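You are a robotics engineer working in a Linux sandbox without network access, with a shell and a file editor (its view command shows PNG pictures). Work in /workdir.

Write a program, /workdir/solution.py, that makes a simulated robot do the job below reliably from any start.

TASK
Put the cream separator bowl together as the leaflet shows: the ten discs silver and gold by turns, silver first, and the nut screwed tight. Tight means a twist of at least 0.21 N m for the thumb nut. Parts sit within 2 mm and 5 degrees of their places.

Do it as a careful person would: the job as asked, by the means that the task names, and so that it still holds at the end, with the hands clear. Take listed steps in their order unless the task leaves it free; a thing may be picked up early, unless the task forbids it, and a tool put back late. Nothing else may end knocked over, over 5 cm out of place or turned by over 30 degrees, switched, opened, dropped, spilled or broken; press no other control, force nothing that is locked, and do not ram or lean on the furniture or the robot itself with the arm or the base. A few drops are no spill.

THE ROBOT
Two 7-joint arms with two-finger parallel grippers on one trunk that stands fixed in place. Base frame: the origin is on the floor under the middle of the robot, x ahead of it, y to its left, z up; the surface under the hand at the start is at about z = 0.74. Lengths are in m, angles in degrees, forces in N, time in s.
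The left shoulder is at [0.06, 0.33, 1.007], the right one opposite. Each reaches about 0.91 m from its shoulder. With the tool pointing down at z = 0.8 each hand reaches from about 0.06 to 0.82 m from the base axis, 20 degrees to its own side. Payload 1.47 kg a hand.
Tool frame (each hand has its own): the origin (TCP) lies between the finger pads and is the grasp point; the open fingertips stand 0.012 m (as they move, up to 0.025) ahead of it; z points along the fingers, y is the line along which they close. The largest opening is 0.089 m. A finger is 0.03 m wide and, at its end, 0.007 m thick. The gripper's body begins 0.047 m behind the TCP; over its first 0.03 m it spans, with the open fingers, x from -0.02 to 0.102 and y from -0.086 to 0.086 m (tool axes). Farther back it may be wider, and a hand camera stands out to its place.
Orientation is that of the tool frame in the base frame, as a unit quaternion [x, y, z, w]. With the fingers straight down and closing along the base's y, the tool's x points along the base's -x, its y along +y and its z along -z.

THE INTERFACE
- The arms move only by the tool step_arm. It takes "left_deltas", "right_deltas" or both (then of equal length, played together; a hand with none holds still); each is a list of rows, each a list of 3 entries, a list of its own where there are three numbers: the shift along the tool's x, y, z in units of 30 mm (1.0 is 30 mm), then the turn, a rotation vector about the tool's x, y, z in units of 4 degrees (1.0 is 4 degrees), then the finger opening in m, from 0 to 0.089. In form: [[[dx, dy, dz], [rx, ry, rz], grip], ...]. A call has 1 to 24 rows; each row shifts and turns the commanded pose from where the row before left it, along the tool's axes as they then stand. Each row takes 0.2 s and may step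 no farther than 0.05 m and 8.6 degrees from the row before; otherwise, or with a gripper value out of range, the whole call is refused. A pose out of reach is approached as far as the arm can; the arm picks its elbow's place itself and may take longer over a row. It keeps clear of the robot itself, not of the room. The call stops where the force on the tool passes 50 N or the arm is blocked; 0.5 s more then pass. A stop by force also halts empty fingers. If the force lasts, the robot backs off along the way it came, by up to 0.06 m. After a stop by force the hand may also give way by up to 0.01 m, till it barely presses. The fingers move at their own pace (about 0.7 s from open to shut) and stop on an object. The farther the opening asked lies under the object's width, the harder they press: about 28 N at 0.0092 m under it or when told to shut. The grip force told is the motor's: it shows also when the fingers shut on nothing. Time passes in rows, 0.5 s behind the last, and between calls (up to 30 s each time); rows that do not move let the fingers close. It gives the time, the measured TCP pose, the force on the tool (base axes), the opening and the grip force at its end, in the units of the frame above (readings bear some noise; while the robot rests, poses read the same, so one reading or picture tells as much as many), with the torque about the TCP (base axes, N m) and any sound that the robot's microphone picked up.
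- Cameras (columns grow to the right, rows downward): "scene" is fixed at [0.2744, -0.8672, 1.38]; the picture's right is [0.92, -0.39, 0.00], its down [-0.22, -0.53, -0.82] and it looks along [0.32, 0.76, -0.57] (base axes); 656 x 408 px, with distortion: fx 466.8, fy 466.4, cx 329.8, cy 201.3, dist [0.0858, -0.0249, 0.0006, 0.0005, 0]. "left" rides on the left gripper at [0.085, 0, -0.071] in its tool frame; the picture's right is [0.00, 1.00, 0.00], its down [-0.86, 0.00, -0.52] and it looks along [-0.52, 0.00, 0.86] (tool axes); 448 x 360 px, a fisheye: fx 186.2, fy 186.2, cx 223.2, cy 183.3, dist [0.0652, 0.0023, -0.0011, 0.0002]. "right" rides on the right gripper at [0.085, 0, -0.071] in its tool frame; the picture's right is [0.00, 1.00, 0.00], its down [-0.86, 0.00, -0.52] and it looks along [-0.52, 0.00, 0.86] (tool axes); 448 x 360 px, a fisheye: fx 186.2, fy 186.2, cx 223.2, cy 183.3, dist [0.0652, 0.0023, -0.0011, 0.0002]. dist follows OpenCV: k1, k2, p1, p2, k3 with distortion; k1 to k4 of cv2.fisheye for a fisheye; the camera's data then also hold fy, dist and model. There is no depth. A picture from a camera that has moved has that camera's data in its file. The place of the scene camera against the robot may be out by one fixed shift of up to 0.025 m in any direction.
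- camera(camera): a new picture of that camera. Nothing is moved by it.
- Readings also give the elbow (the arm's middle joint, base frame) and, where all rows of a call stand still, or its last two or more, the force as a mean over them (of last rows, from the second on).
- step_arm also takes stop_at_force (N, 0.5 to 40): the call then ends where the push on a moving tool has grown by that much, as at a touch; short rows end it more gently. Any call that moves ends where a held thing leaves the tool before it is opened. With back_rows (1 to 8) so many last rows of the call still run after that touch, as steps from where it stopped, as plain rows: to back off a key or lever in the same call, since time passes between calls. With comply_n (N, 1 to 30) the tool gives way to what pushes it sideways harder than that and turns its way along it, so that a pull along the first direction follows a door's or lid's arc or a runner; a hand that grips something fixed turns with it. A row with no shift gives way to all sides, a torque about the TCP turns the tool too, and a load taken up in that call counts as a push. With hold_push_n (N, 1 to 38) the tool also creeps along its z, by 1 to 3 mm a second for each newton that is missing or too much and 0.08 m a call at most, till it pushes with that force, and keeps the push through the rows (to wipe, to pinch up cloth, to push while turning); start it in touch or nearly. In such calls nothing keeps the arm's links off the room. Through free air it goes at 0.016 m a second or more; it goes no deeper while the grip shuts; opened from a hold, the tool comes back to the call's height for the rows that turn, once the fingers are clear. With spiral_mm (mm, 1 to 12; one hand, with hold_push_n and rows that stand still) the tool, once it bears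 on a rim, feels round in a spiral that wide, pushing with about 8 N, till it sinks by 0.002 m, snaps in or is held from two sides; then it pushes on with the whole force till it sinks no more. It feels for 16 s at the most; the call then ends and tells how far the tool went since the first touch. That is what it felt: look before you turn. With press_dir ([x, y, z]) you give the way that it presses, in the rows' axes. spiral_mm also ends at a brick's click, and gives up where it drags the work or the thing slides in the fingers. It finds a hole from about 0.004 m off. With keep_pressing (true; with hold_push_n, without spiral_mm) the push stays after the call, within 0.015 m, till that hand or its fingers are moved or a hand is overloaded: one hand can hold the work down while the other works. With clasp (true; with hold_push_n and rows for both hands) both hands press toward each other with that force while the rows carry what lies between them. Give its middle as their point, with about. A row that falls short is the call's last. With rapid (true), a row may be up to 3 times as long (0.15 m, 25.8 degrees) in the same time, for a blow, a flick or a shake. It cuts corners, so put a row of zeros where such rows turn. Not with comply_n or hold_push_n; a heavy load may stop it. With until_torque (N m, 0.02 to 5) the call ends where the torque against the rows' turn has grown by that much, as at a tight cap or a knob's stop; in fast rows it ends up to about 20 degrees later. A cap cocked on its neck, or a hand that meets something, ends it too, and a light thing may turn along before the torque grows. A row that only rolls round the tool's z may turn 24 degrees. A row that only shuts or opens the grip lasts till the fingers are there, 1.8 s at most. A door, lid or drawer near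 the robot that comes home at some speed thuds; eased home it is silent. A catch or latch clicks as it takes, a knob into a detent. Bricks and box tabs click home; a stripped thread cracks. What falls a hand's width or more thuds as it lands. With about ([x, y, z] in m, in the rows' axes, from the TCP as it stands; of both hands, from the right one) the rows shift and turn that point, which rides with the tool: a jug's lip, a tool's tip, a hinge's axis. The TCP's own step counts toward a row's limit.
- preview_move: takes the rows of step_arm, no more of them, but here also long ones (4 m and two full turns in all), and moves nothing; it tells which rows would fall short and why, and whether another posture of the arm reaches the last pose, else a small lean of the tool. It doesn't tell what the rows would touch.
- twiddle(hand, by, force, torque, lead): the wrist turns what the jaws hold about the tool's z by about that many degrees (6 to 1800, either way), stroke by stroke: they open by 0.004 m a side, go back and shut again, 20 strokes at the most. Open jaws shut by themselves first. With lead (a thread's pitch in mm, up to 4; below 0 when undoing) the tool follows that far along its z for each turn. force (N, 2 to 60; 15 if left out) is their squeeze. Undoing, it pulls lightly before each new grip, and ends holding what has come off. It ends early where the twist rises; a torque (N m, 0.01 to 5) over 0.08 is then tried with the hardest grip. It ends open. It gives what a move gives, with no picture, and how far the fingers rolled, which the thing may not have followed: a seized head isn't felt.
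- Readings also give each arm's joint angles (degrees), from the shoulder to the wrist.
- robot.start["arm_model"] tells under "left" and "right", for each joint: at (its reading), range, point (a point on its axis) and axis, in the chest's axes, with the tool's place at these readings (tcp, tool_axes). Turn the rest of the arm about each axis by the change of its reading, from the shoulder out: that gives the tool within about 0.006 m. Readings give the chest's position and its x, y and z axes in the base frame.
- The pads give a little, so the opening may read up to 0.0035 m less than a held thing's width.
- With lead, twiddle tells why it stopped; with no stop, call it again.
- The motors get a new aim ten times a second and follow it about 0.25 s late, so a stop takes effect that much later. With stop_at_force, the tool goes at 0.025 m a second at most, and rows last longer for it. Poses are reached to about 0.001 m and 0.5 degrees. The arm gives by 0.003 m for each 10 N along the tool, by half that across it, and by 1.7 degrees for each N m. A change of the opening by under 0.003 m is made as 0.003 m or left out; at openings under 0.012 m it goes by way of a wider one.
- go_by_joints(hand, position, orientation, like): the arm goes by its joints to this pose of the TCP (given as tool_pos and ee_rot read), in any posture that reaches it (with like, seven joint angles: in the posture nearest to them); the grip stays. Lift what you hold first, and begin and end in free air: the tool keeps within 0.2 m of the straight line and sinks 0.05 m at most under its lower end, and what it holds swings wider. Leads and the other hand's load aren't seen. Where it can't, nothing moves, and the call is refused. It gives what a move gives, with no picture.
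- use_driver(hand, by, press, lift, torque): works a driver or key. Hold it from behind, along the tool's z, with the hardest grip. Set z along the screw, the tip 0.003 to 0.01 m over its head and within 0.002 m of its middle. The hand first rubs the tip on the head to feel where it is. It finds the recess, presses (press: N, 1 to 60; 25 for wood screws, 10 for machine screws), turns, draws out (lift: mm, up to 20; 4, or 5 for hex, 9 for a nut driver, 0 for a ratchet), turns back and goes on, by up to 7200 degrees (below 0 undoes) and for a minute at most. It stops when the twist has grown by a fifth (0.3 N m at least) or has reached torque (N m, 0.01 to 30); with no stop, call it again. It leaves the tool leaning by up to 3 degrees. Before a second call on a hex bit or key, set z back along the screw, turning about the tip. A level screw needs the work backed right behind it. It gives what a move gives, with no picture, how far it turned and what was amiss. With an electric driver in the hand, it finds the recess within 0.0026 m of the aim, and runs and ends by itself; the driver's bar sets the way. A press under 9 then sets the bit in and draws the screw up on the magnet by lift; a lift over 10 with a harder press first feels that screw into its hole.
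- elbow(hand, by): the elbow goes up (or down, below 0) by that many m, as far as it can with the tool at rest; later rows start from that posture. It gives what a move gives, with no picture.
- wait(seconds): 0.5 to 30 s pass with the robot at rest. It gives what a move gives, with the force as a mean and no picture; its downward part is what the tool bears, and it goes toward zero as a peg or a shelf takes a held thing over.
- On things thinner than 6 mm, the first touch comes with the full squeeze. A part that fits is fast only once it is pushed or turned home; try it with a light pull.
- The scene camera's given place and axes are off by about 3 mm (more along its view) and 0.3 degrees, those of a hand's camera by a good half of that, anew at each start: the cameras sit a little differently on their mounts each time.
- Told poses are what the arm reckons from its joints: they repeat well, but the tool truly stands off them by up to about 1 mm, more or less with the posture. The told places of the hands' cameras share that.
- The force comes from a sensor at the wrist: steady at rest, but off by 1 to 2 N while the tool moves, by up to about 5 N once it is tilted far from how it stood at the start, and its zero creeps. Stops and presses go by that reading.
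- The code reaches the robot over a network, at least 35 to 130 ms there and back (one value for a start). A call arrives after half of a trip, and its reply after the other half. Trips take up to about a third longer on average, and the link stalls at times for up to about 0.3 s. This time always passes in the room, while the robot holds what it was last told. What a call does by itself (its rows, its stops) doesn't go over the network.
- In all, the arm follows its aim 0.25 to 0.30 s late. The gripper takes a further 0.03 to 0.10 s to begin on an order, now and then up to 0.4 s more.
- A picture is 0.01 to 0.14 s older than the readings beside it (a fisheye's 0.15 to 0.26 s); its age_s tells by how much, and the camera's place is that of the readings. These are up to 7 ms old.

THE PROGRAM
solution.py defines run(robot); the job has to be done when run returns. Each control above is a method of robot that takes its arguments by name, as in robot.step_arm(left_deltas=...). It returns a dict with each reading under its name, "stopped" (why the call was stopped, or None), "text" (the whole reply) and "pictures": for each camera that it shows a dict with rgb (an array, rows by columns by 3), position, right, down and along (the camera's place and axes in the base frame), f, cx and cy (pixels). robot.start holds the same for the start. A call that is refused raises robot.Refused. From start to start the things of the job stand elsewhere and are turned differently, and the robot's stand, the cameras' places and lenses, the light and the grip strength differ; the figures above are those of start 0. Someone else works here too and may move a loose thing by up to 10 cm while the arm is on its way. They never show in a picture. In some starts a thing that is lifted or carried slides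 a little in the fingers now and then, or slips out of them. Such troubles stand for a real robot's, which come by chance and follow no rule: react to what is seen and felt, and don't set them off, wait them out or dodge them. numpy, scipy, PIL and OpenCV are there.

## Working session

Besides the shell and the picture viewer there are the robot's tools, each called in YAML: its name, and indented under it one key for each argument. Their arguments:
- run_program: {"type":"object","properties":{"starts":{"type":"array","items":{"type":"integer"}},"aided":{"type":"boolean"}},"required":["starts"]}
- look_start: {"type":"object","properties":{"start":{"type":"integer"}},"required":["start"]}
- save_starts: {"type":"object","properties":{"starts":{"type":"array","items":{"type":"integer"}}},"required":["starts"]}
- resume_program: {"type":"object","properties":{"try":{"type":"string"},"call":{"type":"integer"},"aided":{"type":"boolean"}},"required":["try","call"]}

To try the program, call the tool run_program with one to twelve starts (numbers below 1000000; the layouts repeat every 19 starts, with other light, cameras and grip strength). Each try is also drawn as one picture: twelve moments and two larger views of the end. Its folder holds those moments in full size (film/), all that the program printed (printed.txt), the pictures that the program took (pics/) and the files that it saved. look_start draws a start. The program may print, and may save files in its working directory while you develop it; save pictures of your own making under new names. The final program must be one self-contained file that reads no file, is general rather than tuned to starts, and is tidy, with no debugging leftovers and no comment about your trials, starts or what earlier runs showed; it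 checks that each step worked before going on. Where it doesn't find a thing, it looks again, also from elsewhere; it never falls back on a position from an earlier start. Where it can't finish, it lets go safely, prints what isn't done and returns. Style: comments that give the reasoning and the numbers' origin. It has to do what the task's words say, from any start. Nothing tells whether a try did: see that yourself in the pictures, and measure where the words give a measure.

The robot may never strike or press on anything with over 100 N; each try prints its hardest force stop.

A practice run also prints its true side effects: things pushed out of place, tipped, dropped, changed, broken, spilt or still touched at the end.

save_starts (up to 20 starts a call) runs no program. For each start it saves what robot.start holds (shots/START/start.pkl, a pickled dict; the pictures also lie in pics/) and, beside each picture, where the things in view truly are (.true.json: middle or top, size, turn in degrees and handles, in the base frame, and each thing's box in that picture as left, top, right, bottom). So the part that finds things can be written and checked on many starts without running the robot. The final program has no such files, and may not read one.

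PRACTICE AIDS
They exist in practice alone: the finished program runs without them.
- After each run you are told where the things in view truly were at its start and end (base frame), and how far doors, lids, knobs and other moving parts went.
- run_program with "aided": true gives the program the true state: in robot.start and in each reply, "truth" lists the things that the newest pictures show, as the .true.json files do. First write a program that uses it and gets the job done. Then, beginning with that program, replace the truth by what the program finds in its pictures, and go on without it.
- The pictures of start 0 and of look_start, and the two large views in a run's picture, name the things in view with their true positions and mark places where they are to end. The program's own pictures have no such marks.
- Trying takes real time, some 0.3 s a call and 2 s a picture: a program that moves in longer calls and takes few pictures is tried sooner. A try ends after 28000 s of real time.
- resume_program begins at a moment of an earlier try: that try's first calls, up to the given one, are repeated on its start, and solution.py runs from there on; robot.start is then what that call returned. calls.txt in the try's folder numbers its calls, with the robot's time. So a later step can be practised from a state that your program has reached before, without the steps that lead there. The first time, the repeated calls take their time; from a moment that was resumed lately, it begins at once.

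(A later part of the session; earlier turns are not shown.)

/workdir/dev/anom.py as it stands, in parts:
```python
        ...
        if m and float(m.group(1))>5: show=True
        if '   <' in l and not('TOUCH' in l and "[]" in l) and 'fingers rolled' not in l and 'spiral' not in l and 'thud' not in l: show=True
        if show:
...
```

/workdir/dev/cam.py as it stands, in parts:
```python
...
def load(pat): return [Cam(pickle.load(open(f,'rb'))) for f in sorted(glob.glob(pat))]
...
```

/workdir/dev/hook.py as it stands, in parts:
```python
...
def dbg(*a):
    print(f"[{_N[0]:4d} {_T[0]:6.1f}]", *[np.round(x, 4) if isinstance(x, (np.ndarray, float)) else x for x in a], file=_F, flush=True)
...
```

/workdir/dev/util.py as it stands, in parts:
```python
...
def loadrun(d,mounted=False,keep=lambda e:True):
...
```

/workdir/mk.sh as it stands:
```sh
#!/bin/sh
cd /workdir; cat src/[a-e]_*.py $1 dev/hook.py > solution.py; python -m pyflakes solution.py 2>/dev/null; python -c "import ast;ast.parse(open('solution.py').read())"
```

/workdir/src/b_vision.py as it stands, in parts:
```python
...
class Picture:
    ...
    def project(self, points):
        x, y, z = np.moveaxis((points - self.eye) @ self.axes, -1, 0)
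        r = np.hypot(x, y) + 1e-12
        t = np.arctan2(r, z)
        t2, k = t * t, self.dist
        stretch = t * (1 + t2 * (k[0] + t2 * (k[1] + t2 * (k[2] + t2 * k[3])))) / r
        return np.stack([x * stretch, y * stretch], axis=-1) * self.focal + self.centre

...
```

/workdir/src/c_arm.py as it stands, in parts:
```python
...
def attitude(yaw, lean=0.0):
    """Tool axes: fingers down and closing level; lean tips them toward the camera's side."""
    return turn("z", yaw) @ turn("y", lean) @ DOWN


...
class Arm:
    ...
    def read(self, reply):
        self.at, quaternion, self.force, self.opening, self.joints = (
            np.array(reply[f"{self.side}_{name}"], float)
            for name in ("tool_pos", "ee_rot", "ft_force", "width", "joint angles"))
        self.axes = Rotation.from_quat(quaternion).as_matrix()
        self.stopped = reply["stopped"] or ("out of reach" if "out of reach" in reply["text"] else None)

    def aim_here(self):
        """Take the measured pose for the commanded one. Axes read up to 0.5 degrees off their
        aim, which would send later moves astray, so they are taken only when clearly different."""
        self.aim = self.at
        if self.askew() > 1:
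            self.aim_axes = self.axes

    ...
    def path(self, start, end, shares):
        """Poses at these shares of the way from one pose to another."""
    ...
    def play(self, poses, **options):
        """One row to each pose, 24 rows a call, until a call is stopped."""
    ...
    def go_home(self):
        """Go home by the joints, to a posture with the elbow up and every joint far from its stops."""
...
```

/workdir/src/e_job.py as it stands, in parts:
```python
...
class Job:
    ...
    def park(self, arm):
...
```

```bash
cd /workdir; python dev/anom.py runs/029_start51 runs/029_start54 | head -90; grep -n "lag\|Setback" runs/029_start54/log.txt | sed -n 1,14p | cut -c1-200
```

```text
== 029_start51 [1391 1834.5] cpu 160.0843 Not done: the silver disc couldn't be pu
[ 68 111.9] PART rubber ring
109 !! DROP rubber ring [ 0.643 -0.139 0.876] tilt 0
112 !! Setback the rubber ring left the fingers
130 seated rubber ring False [-0. -0.5 -0.6] [ 0.4 -2.2] 0.486 [-0.05 -0.12 -0.12] TRUE d=[130.3 6.9 -20.5] tilt=0
166 !! TRUTH rubber ring [0.641, -0.142, 0.757] tilt 0
179 examine rubber ring [ 0.641 -0.140 0.758] tilt 0 low 0.756 0.927 TRUE d=[-0.3 -1.6 -1.2] tilt=0
215 held [-3.4 -0.8 -2.3] tilt [-0.6 1.5 -0.4] 0.897 0.005 SLID TRUE d=[-2.9 0.3 -1.6] tilt=0
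[ 245 371.9] PART disc carrier
256 spot disc carrier [0.512 0.276 0.74 ] moved [ -8. -13.5 0. ] 0.043 [-0.01 -0.01 -0.01] TRUE d=[-43.8 19.3 -0.5] tilt=0
256 !! Setback the disc carrier isn't where it was
312 !! TRUTH disc carrier [0.469, 0.296, 0.769] tilt 0
325 examine disc carrier [0.469 0.296 0.769] tilt 0 low 0.739 0.676 TRUE d=[-0.4 -0.7 -0.5] tilt=0
340 !! DROP disc carrier [0.468 0.297 0.828] tilt 0
343 !! Setback the disc carrier left the fingers
360 seated disc carrier False [-0.5 -1.4 3.7] [-0.2 -0.5] 0.372 [ 0.16 -0.12 -0.12] TRUE d=[-41.7 445.9 -38.5] tilt=0
395 !! TRUTH disc carrier [0.469, 0.297, 0.769] tilt 0
408 examine disc carrier [0.47 0.297 0.769] tilt 0 low 0.74 0.674 TRUE d=[-1. -0.2 -0.6] tilt=0
429 !! DROP disc carrier [0.47 0.297 0.778] tilt 0
432 !! Setback the disc carrier left the fingers
449 seated disc carrier False [-0. -1.5 3.8] [ 0.7 -1.4] 0.381 [ 0.24 -0.12 -0.12] TRUE d=[-38.7 446.9 -38.5] tilt=0
484 !! TRUTH disc carrier [0.472, 0.298, 0.769] tilt 0
497 examine disc carrier [0.472 0.298 0.769] tilt 0 low 0.739 0.704 TRUE d=[-0.5 -0.5 -0.5] tilt=0
[ 825 1097.7] PART silver disc
843 < left ['left hand out of reach, approached as far as the arm can: row 12 (row 12: joint 1 at its end (1 is at the shoulder); short by 0.023 m and
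843 !! Setback the left hand was held up: out of reach
846 < left ['left hand out of reach, approached as far as the arm can: row 11 (row 11: joint 1, 7 at its end (1 is at the shoulder); short by 0.004 m 
850 < left stopped in row 13 (left hand): the arm was blocked (forearm on something outside); the commanded pose is now the measured one ['the left fo
851 < left ['stops so far: 1'] [0.420, 0.400, 1.030] [-0.6, 0.4, -0.3] 0.079
852 < right ['stops so far: 1'] [0.510, -0.167, 0.960] [-0.7, 0.1, 0.4] 0.088
853 < right ['stops so far: 1'] [0.510, -0.168, 0.933] [-0.5, -0.1, -0.2] 0.088
854 < right ['stops so far: 1'] [0.510, -0.168, 0.933] [-0.6, -0.1, 0.1] 0.088
856 < right ['stops so far: 1'] [0.445, -0.103, 0.932] [-0.5, -0.2, 0.1] 0.088
857 < right ['stops so far: 1'] [0.445, -0.103, 0.932] [-0.4, -0.2, 0.2] 0.088
859 < right ['stops so far: 1'] [0.509, -0.037, 0.933] [0.0, 0.0, 0.2] 0.088
860 < right ['stops so far: 1'] [0.509, -0.037, 0.933] [-0.4, -0.1, 0.1] 0.088
862 < right ['stops so far: 1'] [0.575, -0.102, 0.933] [-0.4, 0.0, 0.1] 0.088
863 < right ['stops so far: 1'] [0.575, -0.102, 0.932] [-0.5, 0.1, 0.2] 0.088
865 < right ['stops so far: 1'] [0.575, -0.102, 0.932] [-0.4, 0.1, 0.1] 0.088
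866 < right ['stops so far: 1'] [0.575, -0.102, 0.973] [-0.3, 0.1, 0.1] 0.088
867 < right ['stops so far: 1'] [0.420, -0.399, 1.030] [-0.3, 0.0, 0.0] 0.088
868 < left ['stops so far: 1'] [0.389, 0.429, 1.030] [-0.5, 0.2, -0.5] 0.088
869 < left ['stops so far: 1'] [0.390, 0.429, 1.030] [-0.6, 0.0, -0.4] 0.088
871 < left ['stops so far: 1'] [0.61, 0.430, 1.029] [-0.6, 0.0, -0.5] 0.088
872 < left ['stops so far: 1'] [0.61, 0.430, 1.03] [-0.2, 0.2, -0.4] 0.088
874 < left ['stops so far: 1'] [0.590, 0.229, 1.030] [-0.4, 0.1, -0.6] 0.088
875 < left ['stops so far: 1'] [0.590, 0.230, 1.030] [-0.4, 0.2, -0.5] 0.088
877 < left ['stops so far: 1'] [0.449, 0.030, 1.029] [-0.3, 0.8, -0.5] 0.088
878 < left ['stops so far: 1'] [0.449, 0.030, 1.030] [-0.3, 0.5, -0.4] 0.088
880 < left ['stops so far: 1'] [0.390, 0.229, 1.030] [-0.1, 0.6, -0.7] 0.088
881 < left ['stops so far: 1'] [0.390, 0.229, 1.030] [0.0, 0.6, -0.7] 0.088
883 < left ['stops so far: 1'] [0.42, 0.400, 1.030] [-0.3, 0.4, -0.5] 0.088
884 < right ['stops so far: 1'] [0.390, -0.429, 1.029] [-0.3, -0.5, 0.2] 0.088
885 < right ['stops so far: 1'] [0.390, -0.429, 1.03] [-0.2, 0.0, 0.2] 0.088
887 < right ['stops so far: 1'] [0.610, -0.429, 1.030] [-0.4, 0.0, 0.3] 0.088
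888 < right ['stops so far: 1'] [0.609, -0.429, 1.03] [-0.3, 0.0, 0.1] 0.088
890 < right ['stops so far: 1'] [0.589, -0.228, 1.03] [-0.2, -0.2, 0.1] 0.088
891 < right ['stops so far: 1'] [0.589, -0.229, 1.03] [-0.3, -0.2, 0.1] 0.088
893 < right ['stops so far: 1'] [0.449, -0.029, 1.030] [-0.3, -0.2, 0.3] 0.088
894 < right ['stops so far: 1'] [0.449, -0.029, 1.030] [-0.3, -0.2, 0.1] 0.088
896 < right ['stops so far: 1'] [0.389, -0.229, 1.030] [-0.1, 0.0, 0.3] 0.088
897 < right ['stops so far: 1'] [0.389, -0.229, 1.030] [-0.3, 0.0, 0.2] 0.088
899 < right ['stops so far: 1'] [0.419, -0.399, 1.030] [-0.3, 0.0, 0.0] 0.088
899 !! TRUTH silver disc [0.329, -0.039, 0.748] tilt 0
900 < right ['stops so far: 1'] [0.339, -0.056, 0.960] [-0.3, -0.2, -0.2] 0.088
901 < right ['stops so far: 1'] [0.34, -0.056, 0.867] [-0.3, 0.1, 0.2] 0.088
902 < right ['stops so far: 1'] [0.339, -0.056, 0.867] [-0.4, 0.0, 0.2] 0.088
904 < right ['stops so far: 1'] [0.250, -0.032, 0.867] [-0.1, -0.1, 0.5] 0.088
905 < right ['stops so far: 1'] [0.251, -0.032, 0.867] [-0.2, -0.2, 0.3] 0.088
907 < right ['stops so far: 1'] [0.274, 0.056, 0.867] [-0.3, -0.2, 0.0] 0.088
908 < right ['stops so far: 1'] [0.274, 0.055, 0.867] [-0.3, -0.2, 0.2] 0.088
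910 < right ['stops so far: 1'] [0.363, 0.032, 0.867] [-0.1, -0.1, 0.1] 0.088
911 < right ['stops so far: 1'] [0.363, 0.032, 0.867] [-0.2, -0.1, 0.1] 0.088
912 examine silver disc [ 0.329 -0.038 0.748 ] tilt 1 low 0.739 0.676 TRUE d=[-0.8 -0.7 -0. ] tilt=0
913 < right ['stops so far: 1'] [0.363, 0.032, 0.960] [-0.3, -0.1, 0.1] 0.088
914 < right ['stops so far: 1'] [0.419, -0.400, 1.029] [-0.2, 0.0, 0.0] 0.088
915 < left ['stops so far: 1'] [0.329, -0.038, 0.959] [-0.3, 0.4, -0.2] 0.075
916 < left ['stops so far: 1'] [0.329, -0.038, 0.835] [-0.2, 0.4, 0.0] 0.075
917 < left ['stops so far: 1'] [0.329, -0.038, 0.835] [-0.2, 0.5, 0.0] 0.075
919 < left ['stops so far: 1'] [0.329, -0.038, 0.789] [-0.4, 0.5, -0.5] 0.075
920 < left ['stops so far: 1'] [0.329, -0.038, 0.791] [-0.2, 0.3, -0.1] 0.075
921 < left ['stops so far: 1'] [0.33, -0.038, 0.790] [-0.3, 0.4, -0.2] 0.075
922 < left ['stops so far: 1'] [0.330, -0.038, 0.790] [-0.3, 0.4, -0.2] 0.075
923 < left ['stops so far: 1'] [0.329, -0.039, 0.79] [-0.2, 0.5, -0.1] 0.075
924 < left ['stops so far: 1'] [0.329, -0.038, 0.790] [-0.3, 0.5, -0.1] 0.075
925 < left ['stops so far: 1'] [0.330, -0.038, 0.760] [-0.6, 0.5, 0.0] 0.075
926 < left ['stops so far: 1'] [0.33, -0.038, 0.760] [-0.7, 0.5, 0.0] 0.075
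928 < left ['stops so far: 1'] [0.33, -0.038, 0.760] [-0.7, 0.6, 0.0] 0.075
929 < left ['stops so far: 1'] [0.33, -0.038, 0.760] [-0.7, 0.5, -0.1] 0.075
930 < left ['stops so far: 1'] [0.33, -0.038, 0.760] [-0.6, 0.5, 0.0] 0.075
32:[ 114  201.1] !! Setback the rubber ring left the fingers
51:[ 228  380.0]    lag right [-0.1154  0.7243  2.5231] 0.1834 [ -5.9  39.9  27.5 120.2 -11.1  -7.1 -22.5]
52:[ 230  381.8]    lag right [-0.1154  0.7243  2.5231] 0.302 [ -6.   39.9  27.6 120.2 -11.1  -7.2 -22.5]
53:[ 232  383.6]    lag right [-0.1154  0.6243  2.5231] 0.4959 [ -6.2  40.   27.7 120.3 -11.3  -7.5 -22.6]
54:[ 233  384.6] !! Setback the right hand didn't get where it was sent
55:[ 235  388.0]    lag right [ 0.1232 -2.4768 -7.9661] 0.2211 [-13.6  34.7  33.3 125.9 -12.1  -5.7 -22.7]
67:[ 322  495.6]    lag right [0.3523 1.2329 2.3736] 0.2238 [   1.2   38.7   15.   108.4 -102.5   -1.9   83.3]
68:[ 324  497.4]    lag right [0.2523 1.1329 2.3736] 0.45 [   0.5   38.9   15.8  108.2 -104.4   -1.7   84.8]
69:[ 326  499.2]    lag right [0.1523 1.0329 2.3736] 0.45 [   0.    39.    16.4  108.  -105.7   -1.4   85.8]
70:[ 327  500.2] !! Setback the right hand didn't get where it was sent
71:[ 329  504.0]    lag right [-0.3307 -3.0285 -6.9661] 0.2221 [  1.1  31.5  13.1 115.5 -97.7  -4.4  79.3]
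83:[ 417  616.2]    lag right [0.0647 0.7151 2.5363] 0.3195 [-25.3  51.9  45.1 116.2 -22.6  -0.8 -37.8]
84:[ 419  618.0]    lag right [0.0647 0.7151 2.5363] 0.2679 [-25.3  52.   45.1 116.2 -22.6  -0.9 -37.9]
85:[ 421  619.9]    lag right [0.0647 0.6151 2.5363] 0.5402 [-25.5  52.1  45.2 116.2 -22.7  -1.1 -38. ]Traceback (most recent call last):
  File "/workdir/dev/anom.py", line 22, in <module>
    print(re.sub(r' +',' ',l)[:150])
    ~~~~~^^^^^^^^^^^^^^^^^^^^^^^^^^^
BrokenPipeError: [Errno 32] Broken pipe
```

```bash
cd /workdir; python dev/anom.py runs/029_start52 runs/029_start53 | head -90
```

```text
== 029_start52 [1388 2067.5] cpu 867.6482 The bowl is together and the nut is tigh
[ 68 116.8] PART rubber ring
107 < right stopped in row 5 (right hand): the held thing left the tool; the commanded pose is now the measured one [] [0.642, -0.079, 0.811] [0.3, -0
107 !! Setback the rubber ring left the fingers
124 seated rubber ring False [-0.2 -0.5 -0.9] [-0.3 -1.7] 0.495 [ 0.04 -0.13 -0.16] TRUE d=[165.8 -16.3 -20.5] tilt=0
160 !! TRUTH rubber ring [0.675, -0.066, 0.757] tilt 0
177 examine rubber ring [ 0.674 -0.065 0.757] tilt 0 low 0.755 0.926 TRUE d=[ 1. -0.4 -0.4] tilt=0
[ 304 422.1] PART gold disc
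327 !! DROP gold disc [ 0.486 -0.179 0.802] tilt 0
330 !! Setback the gold disc left the fingers
347 seated gold disc False [-0.7 -0. -1.2] [-0.3 1.6] 0.538 [-0.08 -0.05 -0.13] TRUE d=[ -22.2 -130.3 -21.4] tilt=0
396 examine gold disc [ 0.486 -0.179 0.771 ] tilt 0 low 0.762 0.840 TRUE d=[ 0.5 -0.7 -0. ] tilt=0
[ 639 823.2] PART silver disc
665 held [ 1.6 -1.1 -1.7] tilt [0.4 4.4 0.2] 0.750 0.058 SLID TRUE d=[ 1.1 0.2 -1.3] tilt=4
[ 753 956.1] PART bowl hood
779 !! DROP bowl hood [ 0.650 -0.172 0.889] tilt 54
782 !! Setback the bowl hood left the fingers
798 seated bowl hood False [-0.1 -1.7 3.3] [0.3 0.5] 0.460 [-0.48 0.65 -0.03] TRUE d=[113.8 1.7 -41.5] tilt=120
833 !! TRUTH bowl hood [0.623, -0.048, 0.773] tilt 120
846 examine bowl hood [ 0.622 -0.048 0.772] tilt 119 low 0.738 0.655 TRUE d=[ 0.6 -0. 0.8] tilt=120
846 plan the bowl hood right yaw 284 slant 45 under cost 3.0
877 offered [-0. -1.3 0.5] 0.622 TRUE d=[ 1. 1.3 -0.5] tilt=90
903 down False foot-seat 3.8 [ 0.6 -0.9 0.9] 0.036 TRUE d=[ 0.8 0.1 -0.7] tilt=2
907 !! DROP bowl hood [ 0.530 -0.043 0.893] tilt 38
910 !! Setback the bowl hood left the fingers
928 seated bowl hood False [-0.6 -1.7 2.4] [1.1 1.6] 0.314 [-0.15 -0.05 -0.1 ] TRUE d=[21.8 4.7 31.5] tilt=36
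963 !! TRUTH bowl hood [0.531, -0.045, 0.846] tilt 36
975 examine bowl hood [ 0.530 -0.044 0.845 ] tilt 36 low 0.793 0.700 TRUE d=[ 0.9 -0.6 1. ] tilt=36
996 held [ 0.8 -0.7 -2.5] tilt [-1.6 -0.5 -0.7] 0.731 0.036 SLID TRUE d=[ 1.8 -0.7 -0.8] tilt=1
1008 down False foot-seat 6.9 [ 1.2 -1.8 1.6] 0.036 TRUE d=[-1.1 -0.9 2.1] tilt=1
1019 down False foot-seat 6.2 [ 0.8 -1.3 1.1] 0.036 TRUE d=[-0.3 -0.8 1.7] tilt=2
1028 down False foot-seat 5.9 [ 0.9 -1.2 1.4] 0.036 TRUE d=[-0.4 -1.1 1.4] tilt=1
1028 !! Setback the bowl hood won't go down the spindle
1050 seated bowl hood False [ 0.3 -1.6 2.4] [-0.1 0.5] 0.45 [-0.46 0.61 -0.03] TRUE d=[-179.2 490.7 -39.5] tilt=0
1085 !! TRUTH bowl hood [0.33, 0.441, 0.775] tilt 0
1098 examine bowl hood [0.329 0.442 0.775] tilt 0 low 0.739 0.708 TRUE d=[ 0.8 -1.1 -0.5] tilt=0
[1136 1572.0] PART thumb nut
1161 < right stopped in row 6 (right hand): the held thing left the tool; the commanded pose is now the measured one [] [0.635, -0.362, 0.910] [0.4, 0
1161 !! Setback the thumb nut left the fingers
1177 seated thumb nut False [ 1.4 0.9 -5. ] [-1.3 -0. ] 0.339 [ 0.14 -0.13 -0.16] TRUE d=[ 134.8 -309.3 -101. ] tilt=90
1216 !! TRUTH thumb nut [0.644, -0.359, 0.756] tilt 90
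1229 examine thumb nut [ 0.643 -0.358 0.754] tilt 89 low 0.738 0.656 TRUE d=[ 0.8 -0.3 1.4] tilt=90
1229 plan the thumb nut right yaw 190 slant 1 MAKESHIFT cost 8.25
1251 !! Setback the thumb nut has to be put down and taken another way
1271 seated thumb nut False [ 1.2 -0.4 -5.3] [-0.3 1. ] 0.41 [ 0.16 -0.13 -0.16] TRUE d=[-188.2 27.7 -102. ] tilt=90
1306 !! TRUTH thumb nut [0.321, -0.022, 0.755] tilt 90
1319 examine thumb nut [ 0.320 -0.021 0.754] tilt 90 low 0.738 0.570 TRUE d=[ 0.2 -0.2 0.6] tilt=90
1341 held [ 0.3 -0.2 1.5] tilt [-2.4 0.4 -3.3] 0.855 0.030 SLID TRUE d=[ 0.2 -0.2 0.1] tilt=0
1353 < right stopped in row 4 (right hand): it sank and bears again, or is held from two sides; the commanded pose is now the measured one ['the right
== 029_start53 [1037 1384.4] cpu 120.8082 Not done: the necked disc couldn't be pu
[ 68 116.3] PART rubber ring
107 held [-2.2 -0.5 -1.4] tilt [ 0.9 -1.3 0.6] 0.914 0.006 SLID TRUE d=[-1.5 0.2 -2.2] tilt=1
[ 132 210.6] PART disc carrier
164 < left ['the left tool went since the first touch: [-0.000, 0.001, -0.001]'] [0.551, -0.049, 0.835] [11.4, -4.5, 5.2] 0.020
[ 221 334.6] PART gold disc
241 !! DROP gold disc [ 0.503 -0.225 0.825] tilt 0
244 !! Setback the gold disc left the fingers
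301 !! gone bowl hood [ 0.716 -0.216 0.74 ] [-0.000 -0.000 0. ] -0.026
314 examine gold disc [ 0.502 -0.225 0.770] tilt 1 low 0.762 0.832 TRUE d=[1.3 0.1 0.1] tilt=0
330 examine bowl hood [ 0.775 -0.186 0.774] tilt 1 low 0.738 0.684 TRUE d=[0.5 0.7 0.3] tilt=0
[ 360 527.6] PART silver disc
375 !! DROP silver disc [0.574 0.208 0.877] tilt 40
378 !! Setback the silver disc left the fingers
395 seated silver disc False [-1.1 0.1 -2.8] [0.1 0.8] 0.643 [-0.46 0.2 0.82] TRUE d=[-0.4 0.2 -6.3] tilt=0
431 !! TRUTH silver disc [0.524, 0.252, 0.755] tilt 157
444 examine silver disc [0.521 0.250 0.755] tilt 159 low 0.741 0.915 TRUE d=[ 2.2 1.2 -0.8] tilt=157
444 plan the silver disc left yaw 195 slant 21 under cost 2.11
474 offered [-1.5 0.1 1.3] 0.602 TRUE d=[ 0.9 -0.5 0.1] tilt=87
[ 749 1010.3] PART necked disc
768 !! DROP necked disc [0.655 0.125 0.885] tilt 0
771 !! Setback the necked disc left the fingers
787 seated necked disc False [ 0.6 -1.3 4.2] [-1.5 3.8] 0.549 [-0.38 0.2 0.68] TRUE d=[ 98.6 177.2 -47.5] tilt=0
838 examine necked disc [0.658 0.128 0.745] tilt 170 low 0.727 0.796 TRUE d=[-0.4 -1.3 31.2] tilt=0
838 plan the necked disc left yaw 195 slant 10 under cost 2.11
842 spot necked disc [0.657 0.126 0.762 ] moved [1.2 0.7 0. ] 0.665 [-0.59 0.78 0.06] TRUE d=[-1.6 -2. 31.2] tilt=0
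853 spot necked disc [0.658 0.127 0.762 ] moved [0.9 0.4 0. ] 0.658 [-0.88 0.76 0.05] TRUE d=[-2.4 -2.5 31.2] tilt=0
867 held [-0.9 1.4 4.9] tilt [-4.4 2. -0.2] 0.617 0.063 SLID TRUE d=[ 3. -2. -31.7] tilt=82
870 held [-0.4 1.2 -0.1] tilt [-0.5 0.7 -0.1] 0.629 0.063 TRUE d=[ 5.3 -2. -36.2] tilt=86
875 offered [ 0.2 -1.2 -0.3] 0.290 TRUE d=[ 1.5 37.6 2.9] tilt=86
882 !! Setback the jaws didn't shut on the necked disc
908 seated necked disc False [ 0.2 -1.5 3.9] [-0.7 4.3] 0.551 [-0.41 0.19 0.68] TRUE d=[-231.4 13.2 -67.5] tilt=0
915 < left ['left hand out of reach, approached as far as the arm can: row 7 (row 7: joint 6 at its end (1 is at the shoulder); short by 0.022 m and 0
915 !! Setback the left hand was held up: out of reach
917 < left ['left hand out of reach, approached as far as the arm can: row 2 (row 2: joint 5, 6 at its end (1 is at the shoulder); short by 0.006 m an
931 seated necked disc False [1.6 0.6 1.7] [-2.2 0.5] 0.557 [-0.4 0.19 0.68] TRUE d=[-231.4 13.2 -67.5] tilt=0
938 < left ['left hand out of reach, approached as far as the arm can: row 5 (row 5: joint 6 at its end (1 is at the shoulder); short by 0.005 m and 0
938 !! Setback the left hand was held up: out of reach
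940 < left ['left hand out of reach, approached as far as the arm can: row 2 (row 2: joint 5, 6 at its end (1 is at the shoulder); short by 0.005 m an
954 seated necked disc False [ 1. -1.4 3.4] [-1.5 4. ] 0.552 [-0.41 0.19 0.7 ] TRUE d=[-231.4 13.2 -67.5] tilt=0
961 < left ['left hand out of reach, approached as far as the arm can: row 6 (row 6: joint 6 at its end (1 is at the shoulder); short by 0.021 m and 0Exception ignored on flushing sys.stdout:
BrokenPipeError: [Errno 32] Broken pipe
```

```bash
cd /workdir; sed -i "s/and 'thud' not in l: show=True/and 'thud' not in l and not re.search(r\"(left|right) +(TOUCH[^[]*)?\\\\['stops so far\",l): show=True/" dev/anom.py; awk '/PART silver disc/{n++} n==5' runs/029_start51/log.txt | grep -v "stops so far: .'\] " | cut -c1-420 | head -22;  awk '/PART silver disc/{n++} n==5' runs/029_start51/log.txt | grep "grip\|Setback\|plan the silver\|lifted\|TOUCH" | cut -c1-170 | tail -n +3| head -30
```

```text
[ 825 1097.7] PART silver disc
[ 825 1097.7]   plan the silver disc left yaw 270 slant 0  cost 0.84
[ 831 1107.1]   spot silver disc [0.6489 0.1421 0.763 ] moved [ 0.3 -0.9  0. ] 0.8175 [-0.08 -0.    0.01] TRUE d=[-0.9 -0.1 -0.5] tilt=0
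[ 836 1112.3]   spot silver disc [0.6489 0.1418 0.763 ] moved [-0.  -0.3  0. ] 0.7856 [-0.15 -0.03 -0.02] TRUE d=[-0.9  0.2 -0.5] tilt=0
[ 840 1116.3]   grip 0.0596 [-0.5  0.2 -0.4]
[ 841 1117.9]   lifted 0.0596 [-0.3  0.5 -0.7]
[ 841 1117.9]   plan the spindle left yaw 270 slant 0  cost 0.0
[ 843 1123.0]    < left  ['left hand out of reach, approached as far as the arm can: row 12 (row 12: joint 1 at its end (1 is at the shoulder); short by 0.023 m and 0.0 degrees)'] [0.5503, -0.0675, 0.9007] [-0.2, 0.5, -0.7] 0.0596
[ 843 1123.0] !! Setback the left hand was held up: out of reach
[ 843 1123.0]   plan a bare spot left yaw 270 slant 0  cost 0.71
[ 846 1131.8]    < left  ['left hand out of reach, approached as far as the arm can: row 11 (row 11: joint 1, 7 at its end (1 is at the shoulder); short by 0.004 m and 0.0 degrees)'] [0.3302, -0.0393, 0.7664] [-0.3, 0.5, -0.1] 0.0596
[ 850 1140.0]    unwind [ 82.1 -57.4 -53.4 130.3 -42.   92.1 142. ]
[ 851 1142.9]   plan a close view right yaw 90 slant 0  cost 1.56
[ 864 1154.7]   seated silver disc False [ 0.4 -0.5 -2.9] [-0.1  0.5] 0.7052 [-0.33  0.17  0.78] TRUE d=[-0.7 -1.1 -5.7] tilt=0
[ 899 1194.2] !! TRUTH silver disc [0.329, -0.039, 0.748] tilt 0
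[ 899 1194.2]   boards [6.02800e-01 5.70000e-02 8.80312e+01] [ 0.489  -0.4137 78.525 ]
[ 899 1194.2]   guess silver disc [ 0.3307 -0.0396  0.7472] 9 0.6945
[ 899 1194.2]   guess silver disc [ 0.5114 -0.1642  0.7661] 169 0.4304
[ 899 1194.2]   plan a close view right yaw 120 slant 0  cost 1.71
[ 912 1213.9]   examine silver disc [ 0.3298 -0.0383  0.748 ] tilt 1 low 0.739 0.6766 TRUE d=[-0.8 -0.7 -0. ] tilt=0
[ 912 1213.9]   plan the silver disc left yaw 270 slant 0  cost 0.32
[ 918 1229.2]   spot silver disc [ 0.3298 -0.0386  0.74  ] moved [-0.2 -0.1  0. ] 0.7569 [-0.08 -0.04 -0.05] TRUE d=[-0.8 -0.4 -0.5] tilt=0
[ 841 1117.9]   lifted 0.0596 [-0.3  0.5 -0.7]
[ 843 1123.0] !! Setback the left hand was held up: out of reach
[ 912 1213.9]   plan the silver disc left yaw 270 slant 0  cost 0.32
[ 933 1243.3]   grip 0.0592 [-1.1  1.4  4.1]
[ 934 1244.3] !! Setback the silver disc left the fingers
[1001 1326.5]   plan the silver disc left yaw 240 slant 0  cost 0.38
[1019 1353.3]   grip 0.0528 [-3.6  2.8 14.9]
[1019 1353.3] !! Setback the jaws didn't shut on the silver disc
[1086 1435.4]   plan the silver disc left yaw 210 slant 0  cost 0.44
[1103 1462.6]   grip 0.0516 [-1.4  1.4 13. ]
[1103 1462.6] !! Setback the jaws didn't shut on the silver disc
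[1170 1545.1]   plan the silver disc left yaw 180 slant 0  cost 0.5
[1193 1577.2]   grip 0.0524 [-0.6  1.  11.3]
[1193 1577.2] !! Setback the jaws didn't shut on the silver disc
[1260 1660.6]   plan the silver disc left yaw 270 slant 0  cost 0.32
[1279 1687.7]   grip 0.0588 [-0.9  0.   2.5]
[1280 1688.8] !! Setback the silver disc left the fingers
[1347 1770.0]   plan the silver disc left yaw 150 slant 0  cost 0.56
[1366 1799.7]   grip 0.0524 [-0.6  1.6 13.2]
[1366 1799.7] !! Setback the jaws didn't shut on the silver disc
[1388 1830.8] !! Setback the left hand was held up: stopped in row 2 (left hand): the arm was blocked; the commanded pose is now the measured one
```

```bash
cd /workdir; sed -n '26,56p' runs/029_start54/log.txt | cut -c1-200; python - <<'EOF'
import pickle
s=pickle.load(open('/workdir/shots/0/start.pkl','rb'))
import numpy as np
for k,v in s['arm_model']['left'].items(): print(k,v)
print([ (j['range']) for j in s['arm_model']['right']['joints']] if 'joints' in s['arm_model']['right'] else s['arm_model']['right'].keys())
EOF
```

```text
[  94  178.3]   spot rubber ring [ 0.668  -0.0286  0.756 ] moved [ 0.8 -0.8  0. ] 0.909 [-0.23  0.72 -0.04] TRUE d=[-1.   1.6 -0.5] tilt=0
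[ 101  184.9]   spot rubber ring [ 0.6671 -0.0283  0.756 ] moved [-0.9  0.4  0. ] 0.8984 [-0.53  0.73 -0.07] TRUE d=[-0.1  1.3 -0.5] tilt=0
[ 107  190.0]   grip 0.006 [0.1 0.  0.2]
[ 108  191.6]   lifted 0.006 [-0.3 -0.1 -0.1]
[ 108  191.6]   plan the spindle left yaw 108 slant 35  cost 0.0
[ 111  197.0] !! DROP rubber ring [ 0.5358 -0.0478  0.8861] tilt 22
[ 114  201.1] !! Setback the rubber ring left the fingers
[ 119  215.1]    unwind [-145.6   28.5  143.   127.6  -17.1   76.3  104.9]
[ 120  219.0]   plan a close view right yaw 90 slant 0  cost 1.65
[ 133  231.1]   seated rubber ring False [-1.5 -0.1 -1.7] [-5.  -0.6] 0.4343 [-0.01 -0.13 -0.14] TRUE d=[ 90.2   7.7 -36.5] tilt=0
[ 169  270.7] !! TRUTH rubber ring [0.6, -0.043, 0.741] tilt 0
[ 169  270.7]   boards [ 0.4948  0.2064 62.55  ] [ 0.5299 -0.3187 82.2115]
[ 169  270.7]   guess rubber ring [0.4972 0.105  0.7453] 10 0.4781
[ 169  270.7]   plan a close view left yaw 270 slant 0  cost 1.63
[ 182  286.2]   examine rubber ring [0.4938 0.1069 0.7467] tilt 8 low 0.7401 0.4559 TRUE d=[ 106.2 -149.9   -5.7] tilt=0
[ 182  286.2]   guess rubber ring [0.4972 0.105  0.7453] 10 0.4781
[ 182  286.2]   plan a close view left yaw 270 slant 0  cost 1.34
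[ 194  325.5]   examine rubber ring [0.4938 0.1067 0.7465] tilt 7 low 0.7403 0.4714 TRUE d=[ 106.2 -149.7   -5.5] tilt=0
[ 194  325.5]   guess rubber ring [ 0.6001 -0.0446  0.7398] 1 0.7082
[ 194  325.5]   plan a close view right yaw 180 slant 0  cost 1.81
[ 213  358.5]   examine rubber ring [ 0.599  -0.0438  0.7414] tilt 0 low 0.7398 0.9357 TRUE d=[ 1.   0.8 -0.4] tilt=0
[ 213  358.5]   plan the rubber ring right yaw 225 slant 35  cost 3.2
[ 218  370.8]   spot rubber ring [ 0.6    -0.0434  0.74  ] moved [1.1 0.4 0. ] 0.9248 [-0.5   0.66 -0.05] TRUE d=[-0.   0.4 -0.5] tilt=0
[ 221  375.0]    < right stopped in row 7 (right hand): TOUCH;  [] [0.6218, -0.0722, 0.7694] [1.4, -0.6, 0.0] 0.0156
[ 223  375.9]   spot rubber ring [ 0.5994 -0.0436  0.74  ] moved [-0.6 -0.2  0. ] 0.8966 [-0.88  0.62 -0.08] TRUE d=[ 0.6  0.6 -0.5] tilt=0
[ 228  380.0]    lag right [-0.1154  0.7243  2.5231] 0.1834 [ -5.9  39.9  27.5 120.2 -11.1  -7.1 -22.5]
[ 230  381.8]    lag right [-0.1154  0.7243  2.5231] 0.302 [ -6.   39.9  27.6 120.2 -11.1  -7.2 -22.5]
[ 232  383.6]    lag right [-0.1154  0.6243  2.5231] 0.4959 [ -6.2  40.   27.7 120.3 -11.3  -7.5 -22.6]
[ 233  384.6] !! Setback the right hand didn't get where it was sent
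[ 235  388.0]    lag right [ 0.1232 -2.4768 -7.9661] 0.2211 [-13.6  34.7  33.3 125.9 -12.1  -5.7 -22.7]
[ 240  399.9]   plan a close view right yaw 90 slant 0  cost 1.65
at [50.81, -17.2, -12.76, 117.95, -3.84, 78.89, -140.61]
range [[-175.0, 175.0], [-116.0, 118.0], [-175.0, 175.0], [-3.0, 181.0], [-175.0, 175.0], [-95.0, 178.0], [-175.0, 175.0]]
point [[0.06, 0.33, 0.0], [0.06, 0.33, 0.0], [0.0053, 0.3972, 0.2799], [0.0451, 0.3666, 0.295], [0.3199, 0.1481, 0.3048], [0.3199, 0.1481, 0.3048], [0.3787, 0.0999, 0.2078]]
axis [[0.0, 0.0, -1.0], [0.7751, 0.6319, 0.0], [0.1869, -0.2292, -0.9553], [0.6226, 0.7798, -0.0653], [-0.7589, 0.622, 0.1929], [0.634, 0.7734, 0.0003], [0.0, -0.0004, 1.0]]
slides [False, False, False, False, False, False, False]
tcp [0.3787, 0.1, 0.058]
tool_axes [[-1.0, -0.0008, 0.0], [-0.0008, 1.0, 0.0004], [0.0, 0.0004, -1.0]]
dict_keys(['at', 'range', 'point', 'axis', 'slides', 'tcp', 'tool_axes'])
```

```bash
cd /workdir; grep "^\[ 850\|^\[1388" runs/029_start51/log.txt | cut -c1-500; grep -c unwind runs/029_start5*/log.txt; grep -h unwind runs/029_start5[23]/log.txt | cut -c1-90 | head -20; cat > dev/x.py <<'EOF'
def run(robot):
    job = Job(robot); arm = job.arms[0]
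    def go(at, axes, n=8):
        s = (arm.aim, arm.aim_axes)
        P = arm.path(s, (np.array(at), axes), np.arange(1, 3 * n + 1) / (3 * n))
        for i in range(n):
            arm.play(P[3 * i:3 * i + 3]); dbg(arm.at.round(3), arm.joints.round(), arm.stopped or "")
            if arm.stopped: arm.aim_here(); break
        dbg("--")
    dbg(arm.at, arm.joints, job.arms[1].joints)
    job.park(job.arms[1])
    A = attitude(270)
    go([0.649, 0.142, 0.96], A, 4); go([0.649, 0.142, 0.85], A, 2); go([0.649, 0.142, 0.92], A, 2); go([0.51, -0.15, 0.93], A, 6); go(arm.home, attitude(280), 8)
    arm.go_home(); dbg("home", arm.joints)
    go([0.649, 0.142, 0.96], A, 4); go([0.51, -0.15, 0.93], A, 6); go(arm.home, attitude(280), 8)
    go([0.33, -0.04, 0.93], A, 6); go(arm.home, attitude(280), 6)
EOF
./mk.sh dev/x.py
```

```text
[ 850 1140.0]    < left stopped in row 13 (left hand): the arm was blocked (forearm on something outside); the commanded pose is now the measured one ['the left forearm leant on something, up to 24 N', 'stops so far: 1'] [0.4024, 0.3092, 1.0134] [-0.1, 0.4, -0.7] 0.0796
[ 850 1140.0]    unwind [ 82.1 -57.4 -53.4 130.3 -42.   92.1 142. ]
[1388 1830.8]    < left stopped in row 2 (left hand): the arm was blocked; the commanded pose is now the measured one ['the left forearm leant on something, up to 42 N', 'hardest press of base, trunk or arm so far: 41 N', 'stops so far: 2'] [0.3966, 0.4184, 1.0304] [0.3, 0.0, -0.1] 0.0884
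[1388 1830.8] !! Setback the left hand was held up: stopped in row 2 (left hand): the arm was blocked; the commanded pose is now the measured one
runs/029_start51/log.txt:4
runs/029_start52/log.txt:3
runs/029_start53/log.txt:3
runs/029_start54/log.txt:8
[  68  116.8]    unwind [-137.5   31.7  137.1  127.1  -21.4   78.1  108.9]
[ 890 1174.3]    unwind [-145.1   28.5  142.4  127.5  -17.1   76.3  104.8]
[ 914 1216.1]    unwind [ 119.7   30.  -140.3  127.2   19.    77.3   71.2]
[  68  116.3]    unwind [-137.6   31.6  137.2  126.9  -21.2   78.2  108.5]
[ 135  219.4]    unwind [-137.4   32.1  137.2  127.3  -21.6   78.2  108.9]
[ 824 1095.2]    unwind [ 74.3 -57.4 -55.8 123.6 -44.3  95.8 130.4]
```

resume_program:
  try: "029_start51"
  call: 825
  aided: true

```text
start 51: the program ran to its end; ended at 1165 s after 49 calls; force stops 0; side effects: pressed on porch wall east with the arm or base; picture: runs/030_start51/film.png
truly, at the start (base frame, m): rubber ring middle [0.642, -0.14, 0.757], turned -92.0 degrees; disc carrier middle [0.52, 0.29, 0.769], turned -151.0 degrees; silver disc middle [0.564, 0.144, 0.771], turned -91.0 degrees; gold disc middle [0.465, -0.321, 0.771], turned -102.0 degrees; silver disc middle [0.562, 0.058, 0.771], turned -91.0 degrees; gold disc middle [0.447, -0.405, 0.771], turned -102.0 degrees; silver disc middle [0.56, -0.028, 0.771], turned -91.0 degrees; gold disc middle [0.43, -0.489, 0.771], turned -102.0 degrees; silver disc middle [0.648, 0.142, 0.771], turned -91.0 degrees; gold disc middle [0.547, -0.337, 0.771], turned -102.0 degrees; silver disc middle [0.646, 0.056, 0.771], turned -91.0 degrees; gold disc middle [0.53, -0.422, 0.771], turned -102.0 degrees; necked disc middle [0.644, -0.03, 0.777],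 turned -91.0 degrees; bowl hood middle [0.694, -0.326, 0.775], turned -48.0 degrees; thumb nut middle [0.699, -0.435, 0.747], turned 21.0 degrees; peg board middle [0.489, -0.413, 0.763], turned -102.0 degrees
truly, at the end (base frame, m): rubber ring middle [0.51, -0.15, 0.777], turned -83.0 degrees; disc carrier middle [0.51, -0.15, 0.807], turned -158.0 degrees; silver disc middle [0.51, -0.15, 0.807], turned -94.0 degrees; gold disc middle [0.511, -0.15, 0.792], turned -100.0 degrees; silver disc middle [0.511, -0.15, 0.795], turned -92.0 degrees; gold disc middle [0.51, -0.15, 0.804], turned -72.0 degrees; silver disc middle [0.511, -0.15, 0.789], turned -90.0 degrees; gold disc middle [0.43, -0.489, 0.771], turned -102.0 degrees; silver disc middle [0.648, 0.142, 0.771], turned -91.0 degrees; gold disc middle [0.51, -0.15, 0.798], turned -94.0 degrees; silver disc middle [0.51, -0.15, 0.801], turned -94.0 degrees; gold disc middle [0.51, -0.15, 0.81], turned -101.0 degrees; necked disc middle [0.644, -0.03, 0.777], turned -91.0 degrees; bowl hood middle [0.694, -0.326, 0.775], turned -48.0 degrees; thumb nut middle [0.699, -0.435, 0.747], turned 21.0 degrees; peg board middle [0.489, -0.413, 0.763], turned -102.0 degrees
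```

```bash
cd /workdir; cut -c14-170 runs/030_start51/log.txt | grep -v "stops so far: .'\] "; python - <<'EOF'
import cv2,numpy as np
im=cv2.imread('/workdir/runs/030_start51/film.png'); print(im.shape); cv2.imwrite('/workdir/v/a.png',im[400:])
EOF
```

```text
 [0.4198 0.4002 1.0294] [ 60.  -43.  -52.4 125.9 -33.   84.7 119.9] [ 36.6   5.9 -15.3 118.7   1.8  55.2 125.2]
 [0.478 0.335 1.012] [ 75. -31. -63. 120. -28.  77. 121.] 
 [0.534 0.271 0.996] [104. -18. -89. 111. -19.  71. 117.] 
 [0.593 0.206 0.978] [ 138.  -30. -112.   96.  -29.   75.  125.] 
 [0.65  0.142 0.96 ] [ 160.  -44. -121.   75.  -37.   81.  128.] 
 --
 [0.65  0.14  0.906] [ 159.  -46. -122.   81.  -40.   74.  130.] 
 [0.65  0.141 0.851] [ 159.  -50. -124.   85.  -43.   68.  132.] 
 --
 [0.65  0.141 0.887] [ 158.  -48. -122.   83.  -42.   72.  130.] 
 [0.649 0.141 0.922] [ 159.  -46. -120.   80.  -40.   76.  129.] 
 --
 [0.627 0.093 0.924] [ 163.  -45. -121.   81.  -39.   76.  134.] 
 [0.604 0.044 0.925] [ 168.  -45. -120.   81.  -39.   76.  139.] 
 [ 0.581 -0.004  0.927] [ 174.  -46. -120.   79.  -39.   77.  144.] 
 [ 0.557 -0.053  0.929] [ 175.  -59. -104.   74.  -56.   87.  155.] 
    < left  ['left hand out of reach, approached as far as the arm can: row 1 (row 1: joint 1 at its end (1 is at the shoulder); short by 0.01 m and 0.0 degr
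 [ 0.554 -0.061  0.93 ] [175. -67. -92.  73. -67.  94. 158.] out of reach
 --
 [ 0.537 -0.003  0.942] [161. -64. -88.  87. -64.  93. 161.] 
 [0.519 0.054 0.954] [148. -64. -82.  98. -63.  93. 162.] 
 [0.503 0.112 0.966] [136. -64. -76. 107. -61.  95. 162.] 
 [0.486 0.17  0.979] [125. -66. -70. 113. -60.  97. 160.] 
 [0.469 0.227 0.991] [115. -69. -64. 118. -59. 100. 158.] 
 [0.451 0.285 1.003] [105. -72. -59. 122. -58. 104. 154.] 
    < left stopped in row 3 (left hand): the arm was blocked (upper arm on something outside); the commanded pose is now the measured one ['the left upper ar
 [0.439 0.327 1.014] [ 99. -75. -56. 122. -57. 108. 150.] stopped in row 3 (left hand): the arm was blocked (upper arm on something outside); the commanded p
 --
    < left stopped (left hand): the arm was blocked; the commanded pose is now the measured one ['the left upper arm leant on something, up to 50 N', 'hardes
 home [ 99.  -74.5 -55.5 122.5 -56.9 107.7 149.5]
    < left stopped in row 2 (left hand): the arm was blocked (upper arm on something outside); the commanded pose is now the measured one ['the left upper ar
 [0.438 0.325 1.017] [ 99. -74. -56. 122. -57. 108. 150.] stopped in row 2 (left hand): the arm was blocked (upper arm on something outside); the commanded p
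 --
 [0.45  0.247 1.002] [110. -70. -60. 121. -57. 102. 157.] 
 [0.462 0.168 0.988] [123. -65. -67. 117. -57.  97. 162.] 
 [0.474 0.089 0.974] [137. -62. -75. 109. -58.  93. 166.] 
 [0.485 0.009 0.959] [154. -60. -83.  98. -60.  92. 167.] 
 [ 0.498 -0.07   0.944] [172. -62. -91.  83. -62.  92. 167.] 
    < left  ['left hand out of reach, approached as far as the arm can: row 1 (row 1: joint 1 at its end (1 is at the shoulder); short by 0.01 m and 1.0 degr
 [ 0.502 -0.086  0.942] [176. -63. -93.  79. -63.  92. 166.] out of reach
 --
 [ 0.492 -0.025  0.953] [161. -60. -88.  93. -60.  90. 167.] 
 [0.481 0.035 0.963] [147. -58. -82. 103. -58.  90. 166.] 
 [0.471 0.097 0.974] [135. -60. -74. 111. -57.  92. 165.] 
 [0.462 0.158 0.985] [123. -62. -68. 117. -56.  94. 162.] 
 [0.451 0.218 0.996] [113. -66. -63. 121. -55.  98. 159.] 
 [0.44  0.279 1.007] [103. -70. -58. 123. -55. 102. 154.] 
    < left stopped in row 3 (left hand): the arm was blocked (upper arm on something outside); the commanded pose is now the measured one ['the left upper ar
 [0.433 0.322 1.016] [ 97. -72. -56. 124. -55. 106. 150.] stopped in row 3 (left hand): the arm was blocked (upper arm on something outside); the commanded p
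 --
 [0.417 0.256 1.   ] [104. -70. -57. 128. -54. 101. 157.] 
 [0.399 0.195 0.986] [110. -67. -59. 130. -52.  96. 164.] 
 [0.382 0.135 0.971] [116. -58. -63. 130. -49.  87. 167.] 
 [0.365 0.075 0.958] [120. -42. -66. 130. -39.  74. 165.] 
 [0.347 0.014 0.944] [126. -25. -72. 127. -26.  64. 160.] 
 [ 0.33  -0.046  0.93 ] [152. -12. -94. 122. -14.  58. 155.] 
 --
 [0.345 0.027 0.946] [119. -24. -66. 129. -24.  63. 157.] 
 [0.36  0.1   0.963] [104. -36. -58. 134. -31.  70. 157.] 
 [0.376 0.174 0.979] [ 94. -45. -54. 135. -36.  78. 153.] 
 [0.391 0.247 0.995] [ 85. -52. -53. 134. -39.  84. 147.] 
 [0.406 0.321 1.012] [ 79. -56. -53. 130. -42.  91. 140.] 
    < left stopped in row 3 (left hand): the arm was blocked (forearm on something outside); the commanded pose is now the measured one ['the left forearm le
 [0.412 0.348 1.018] [ 78. -56. -54. 128. -43.  93. 135.] stopped in row 3 (left hand): the arm was blocked (forearm on something outside); the commanded pos
 --
 cpu 0.0973
(1000, 1280, 3)
```

View /workdir/v/a.png

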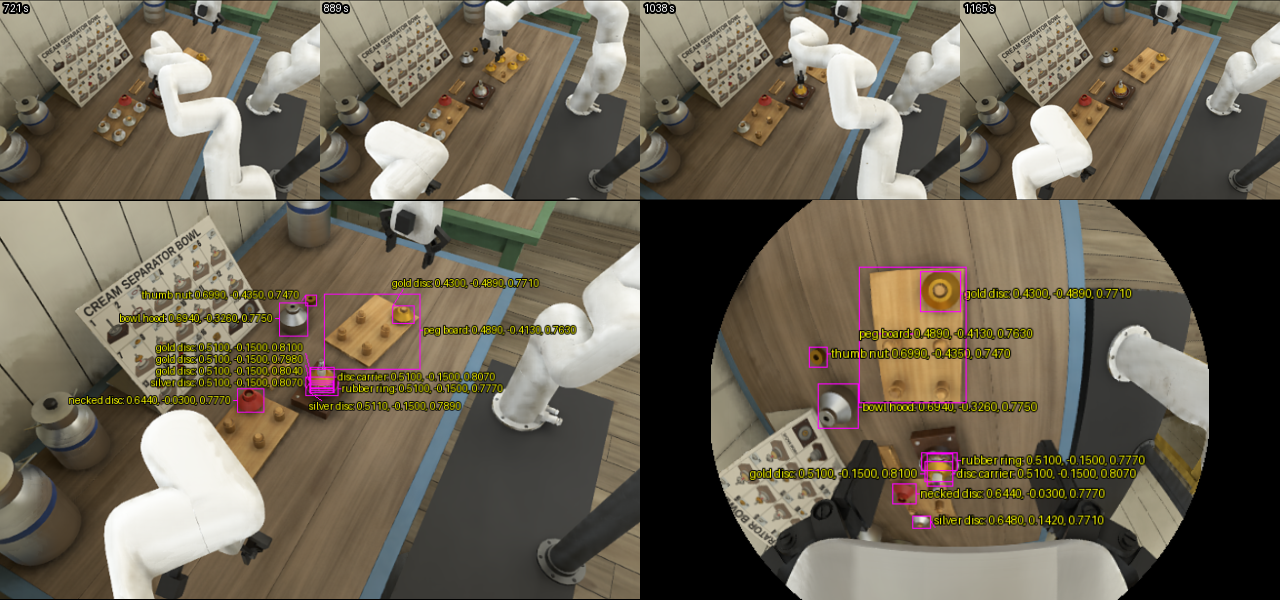

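```bash
cd /workdir; python - <<'EOF'
exec(open('/workdir/dev/util.py').read())
P=loadrun('runs/029_start51',keep=lambda e:e['n']<16)
s=cv2.imread('runs/029_start51/pics/000_scene.png'); s2=cv2.imread('shots/1/pics/000_scene.png')
ims=[]
for p in P[:2]:
    im=p.rgb[...,::-1].copy()
    for y,c in((0.6,(0,255,0)),(0.8,(0,0,255))):
        for x in np.arange(-0.1,1.1,0.1):
            u=p.project(np.array([x,y,0.74])).astype(int); cv2.circle(im,tuple(u.tolist()),2,c,-1)
    ims.append(im)
top=np.hstack([s,s2]); bot=np.hstack(ims+[np.zeros((360,top.shape[1]-896,3),np.uint8)])
cv2.imwrite('v/a.png',np.vstack([top,bot]))
EOF
```

```text
(no output)
```

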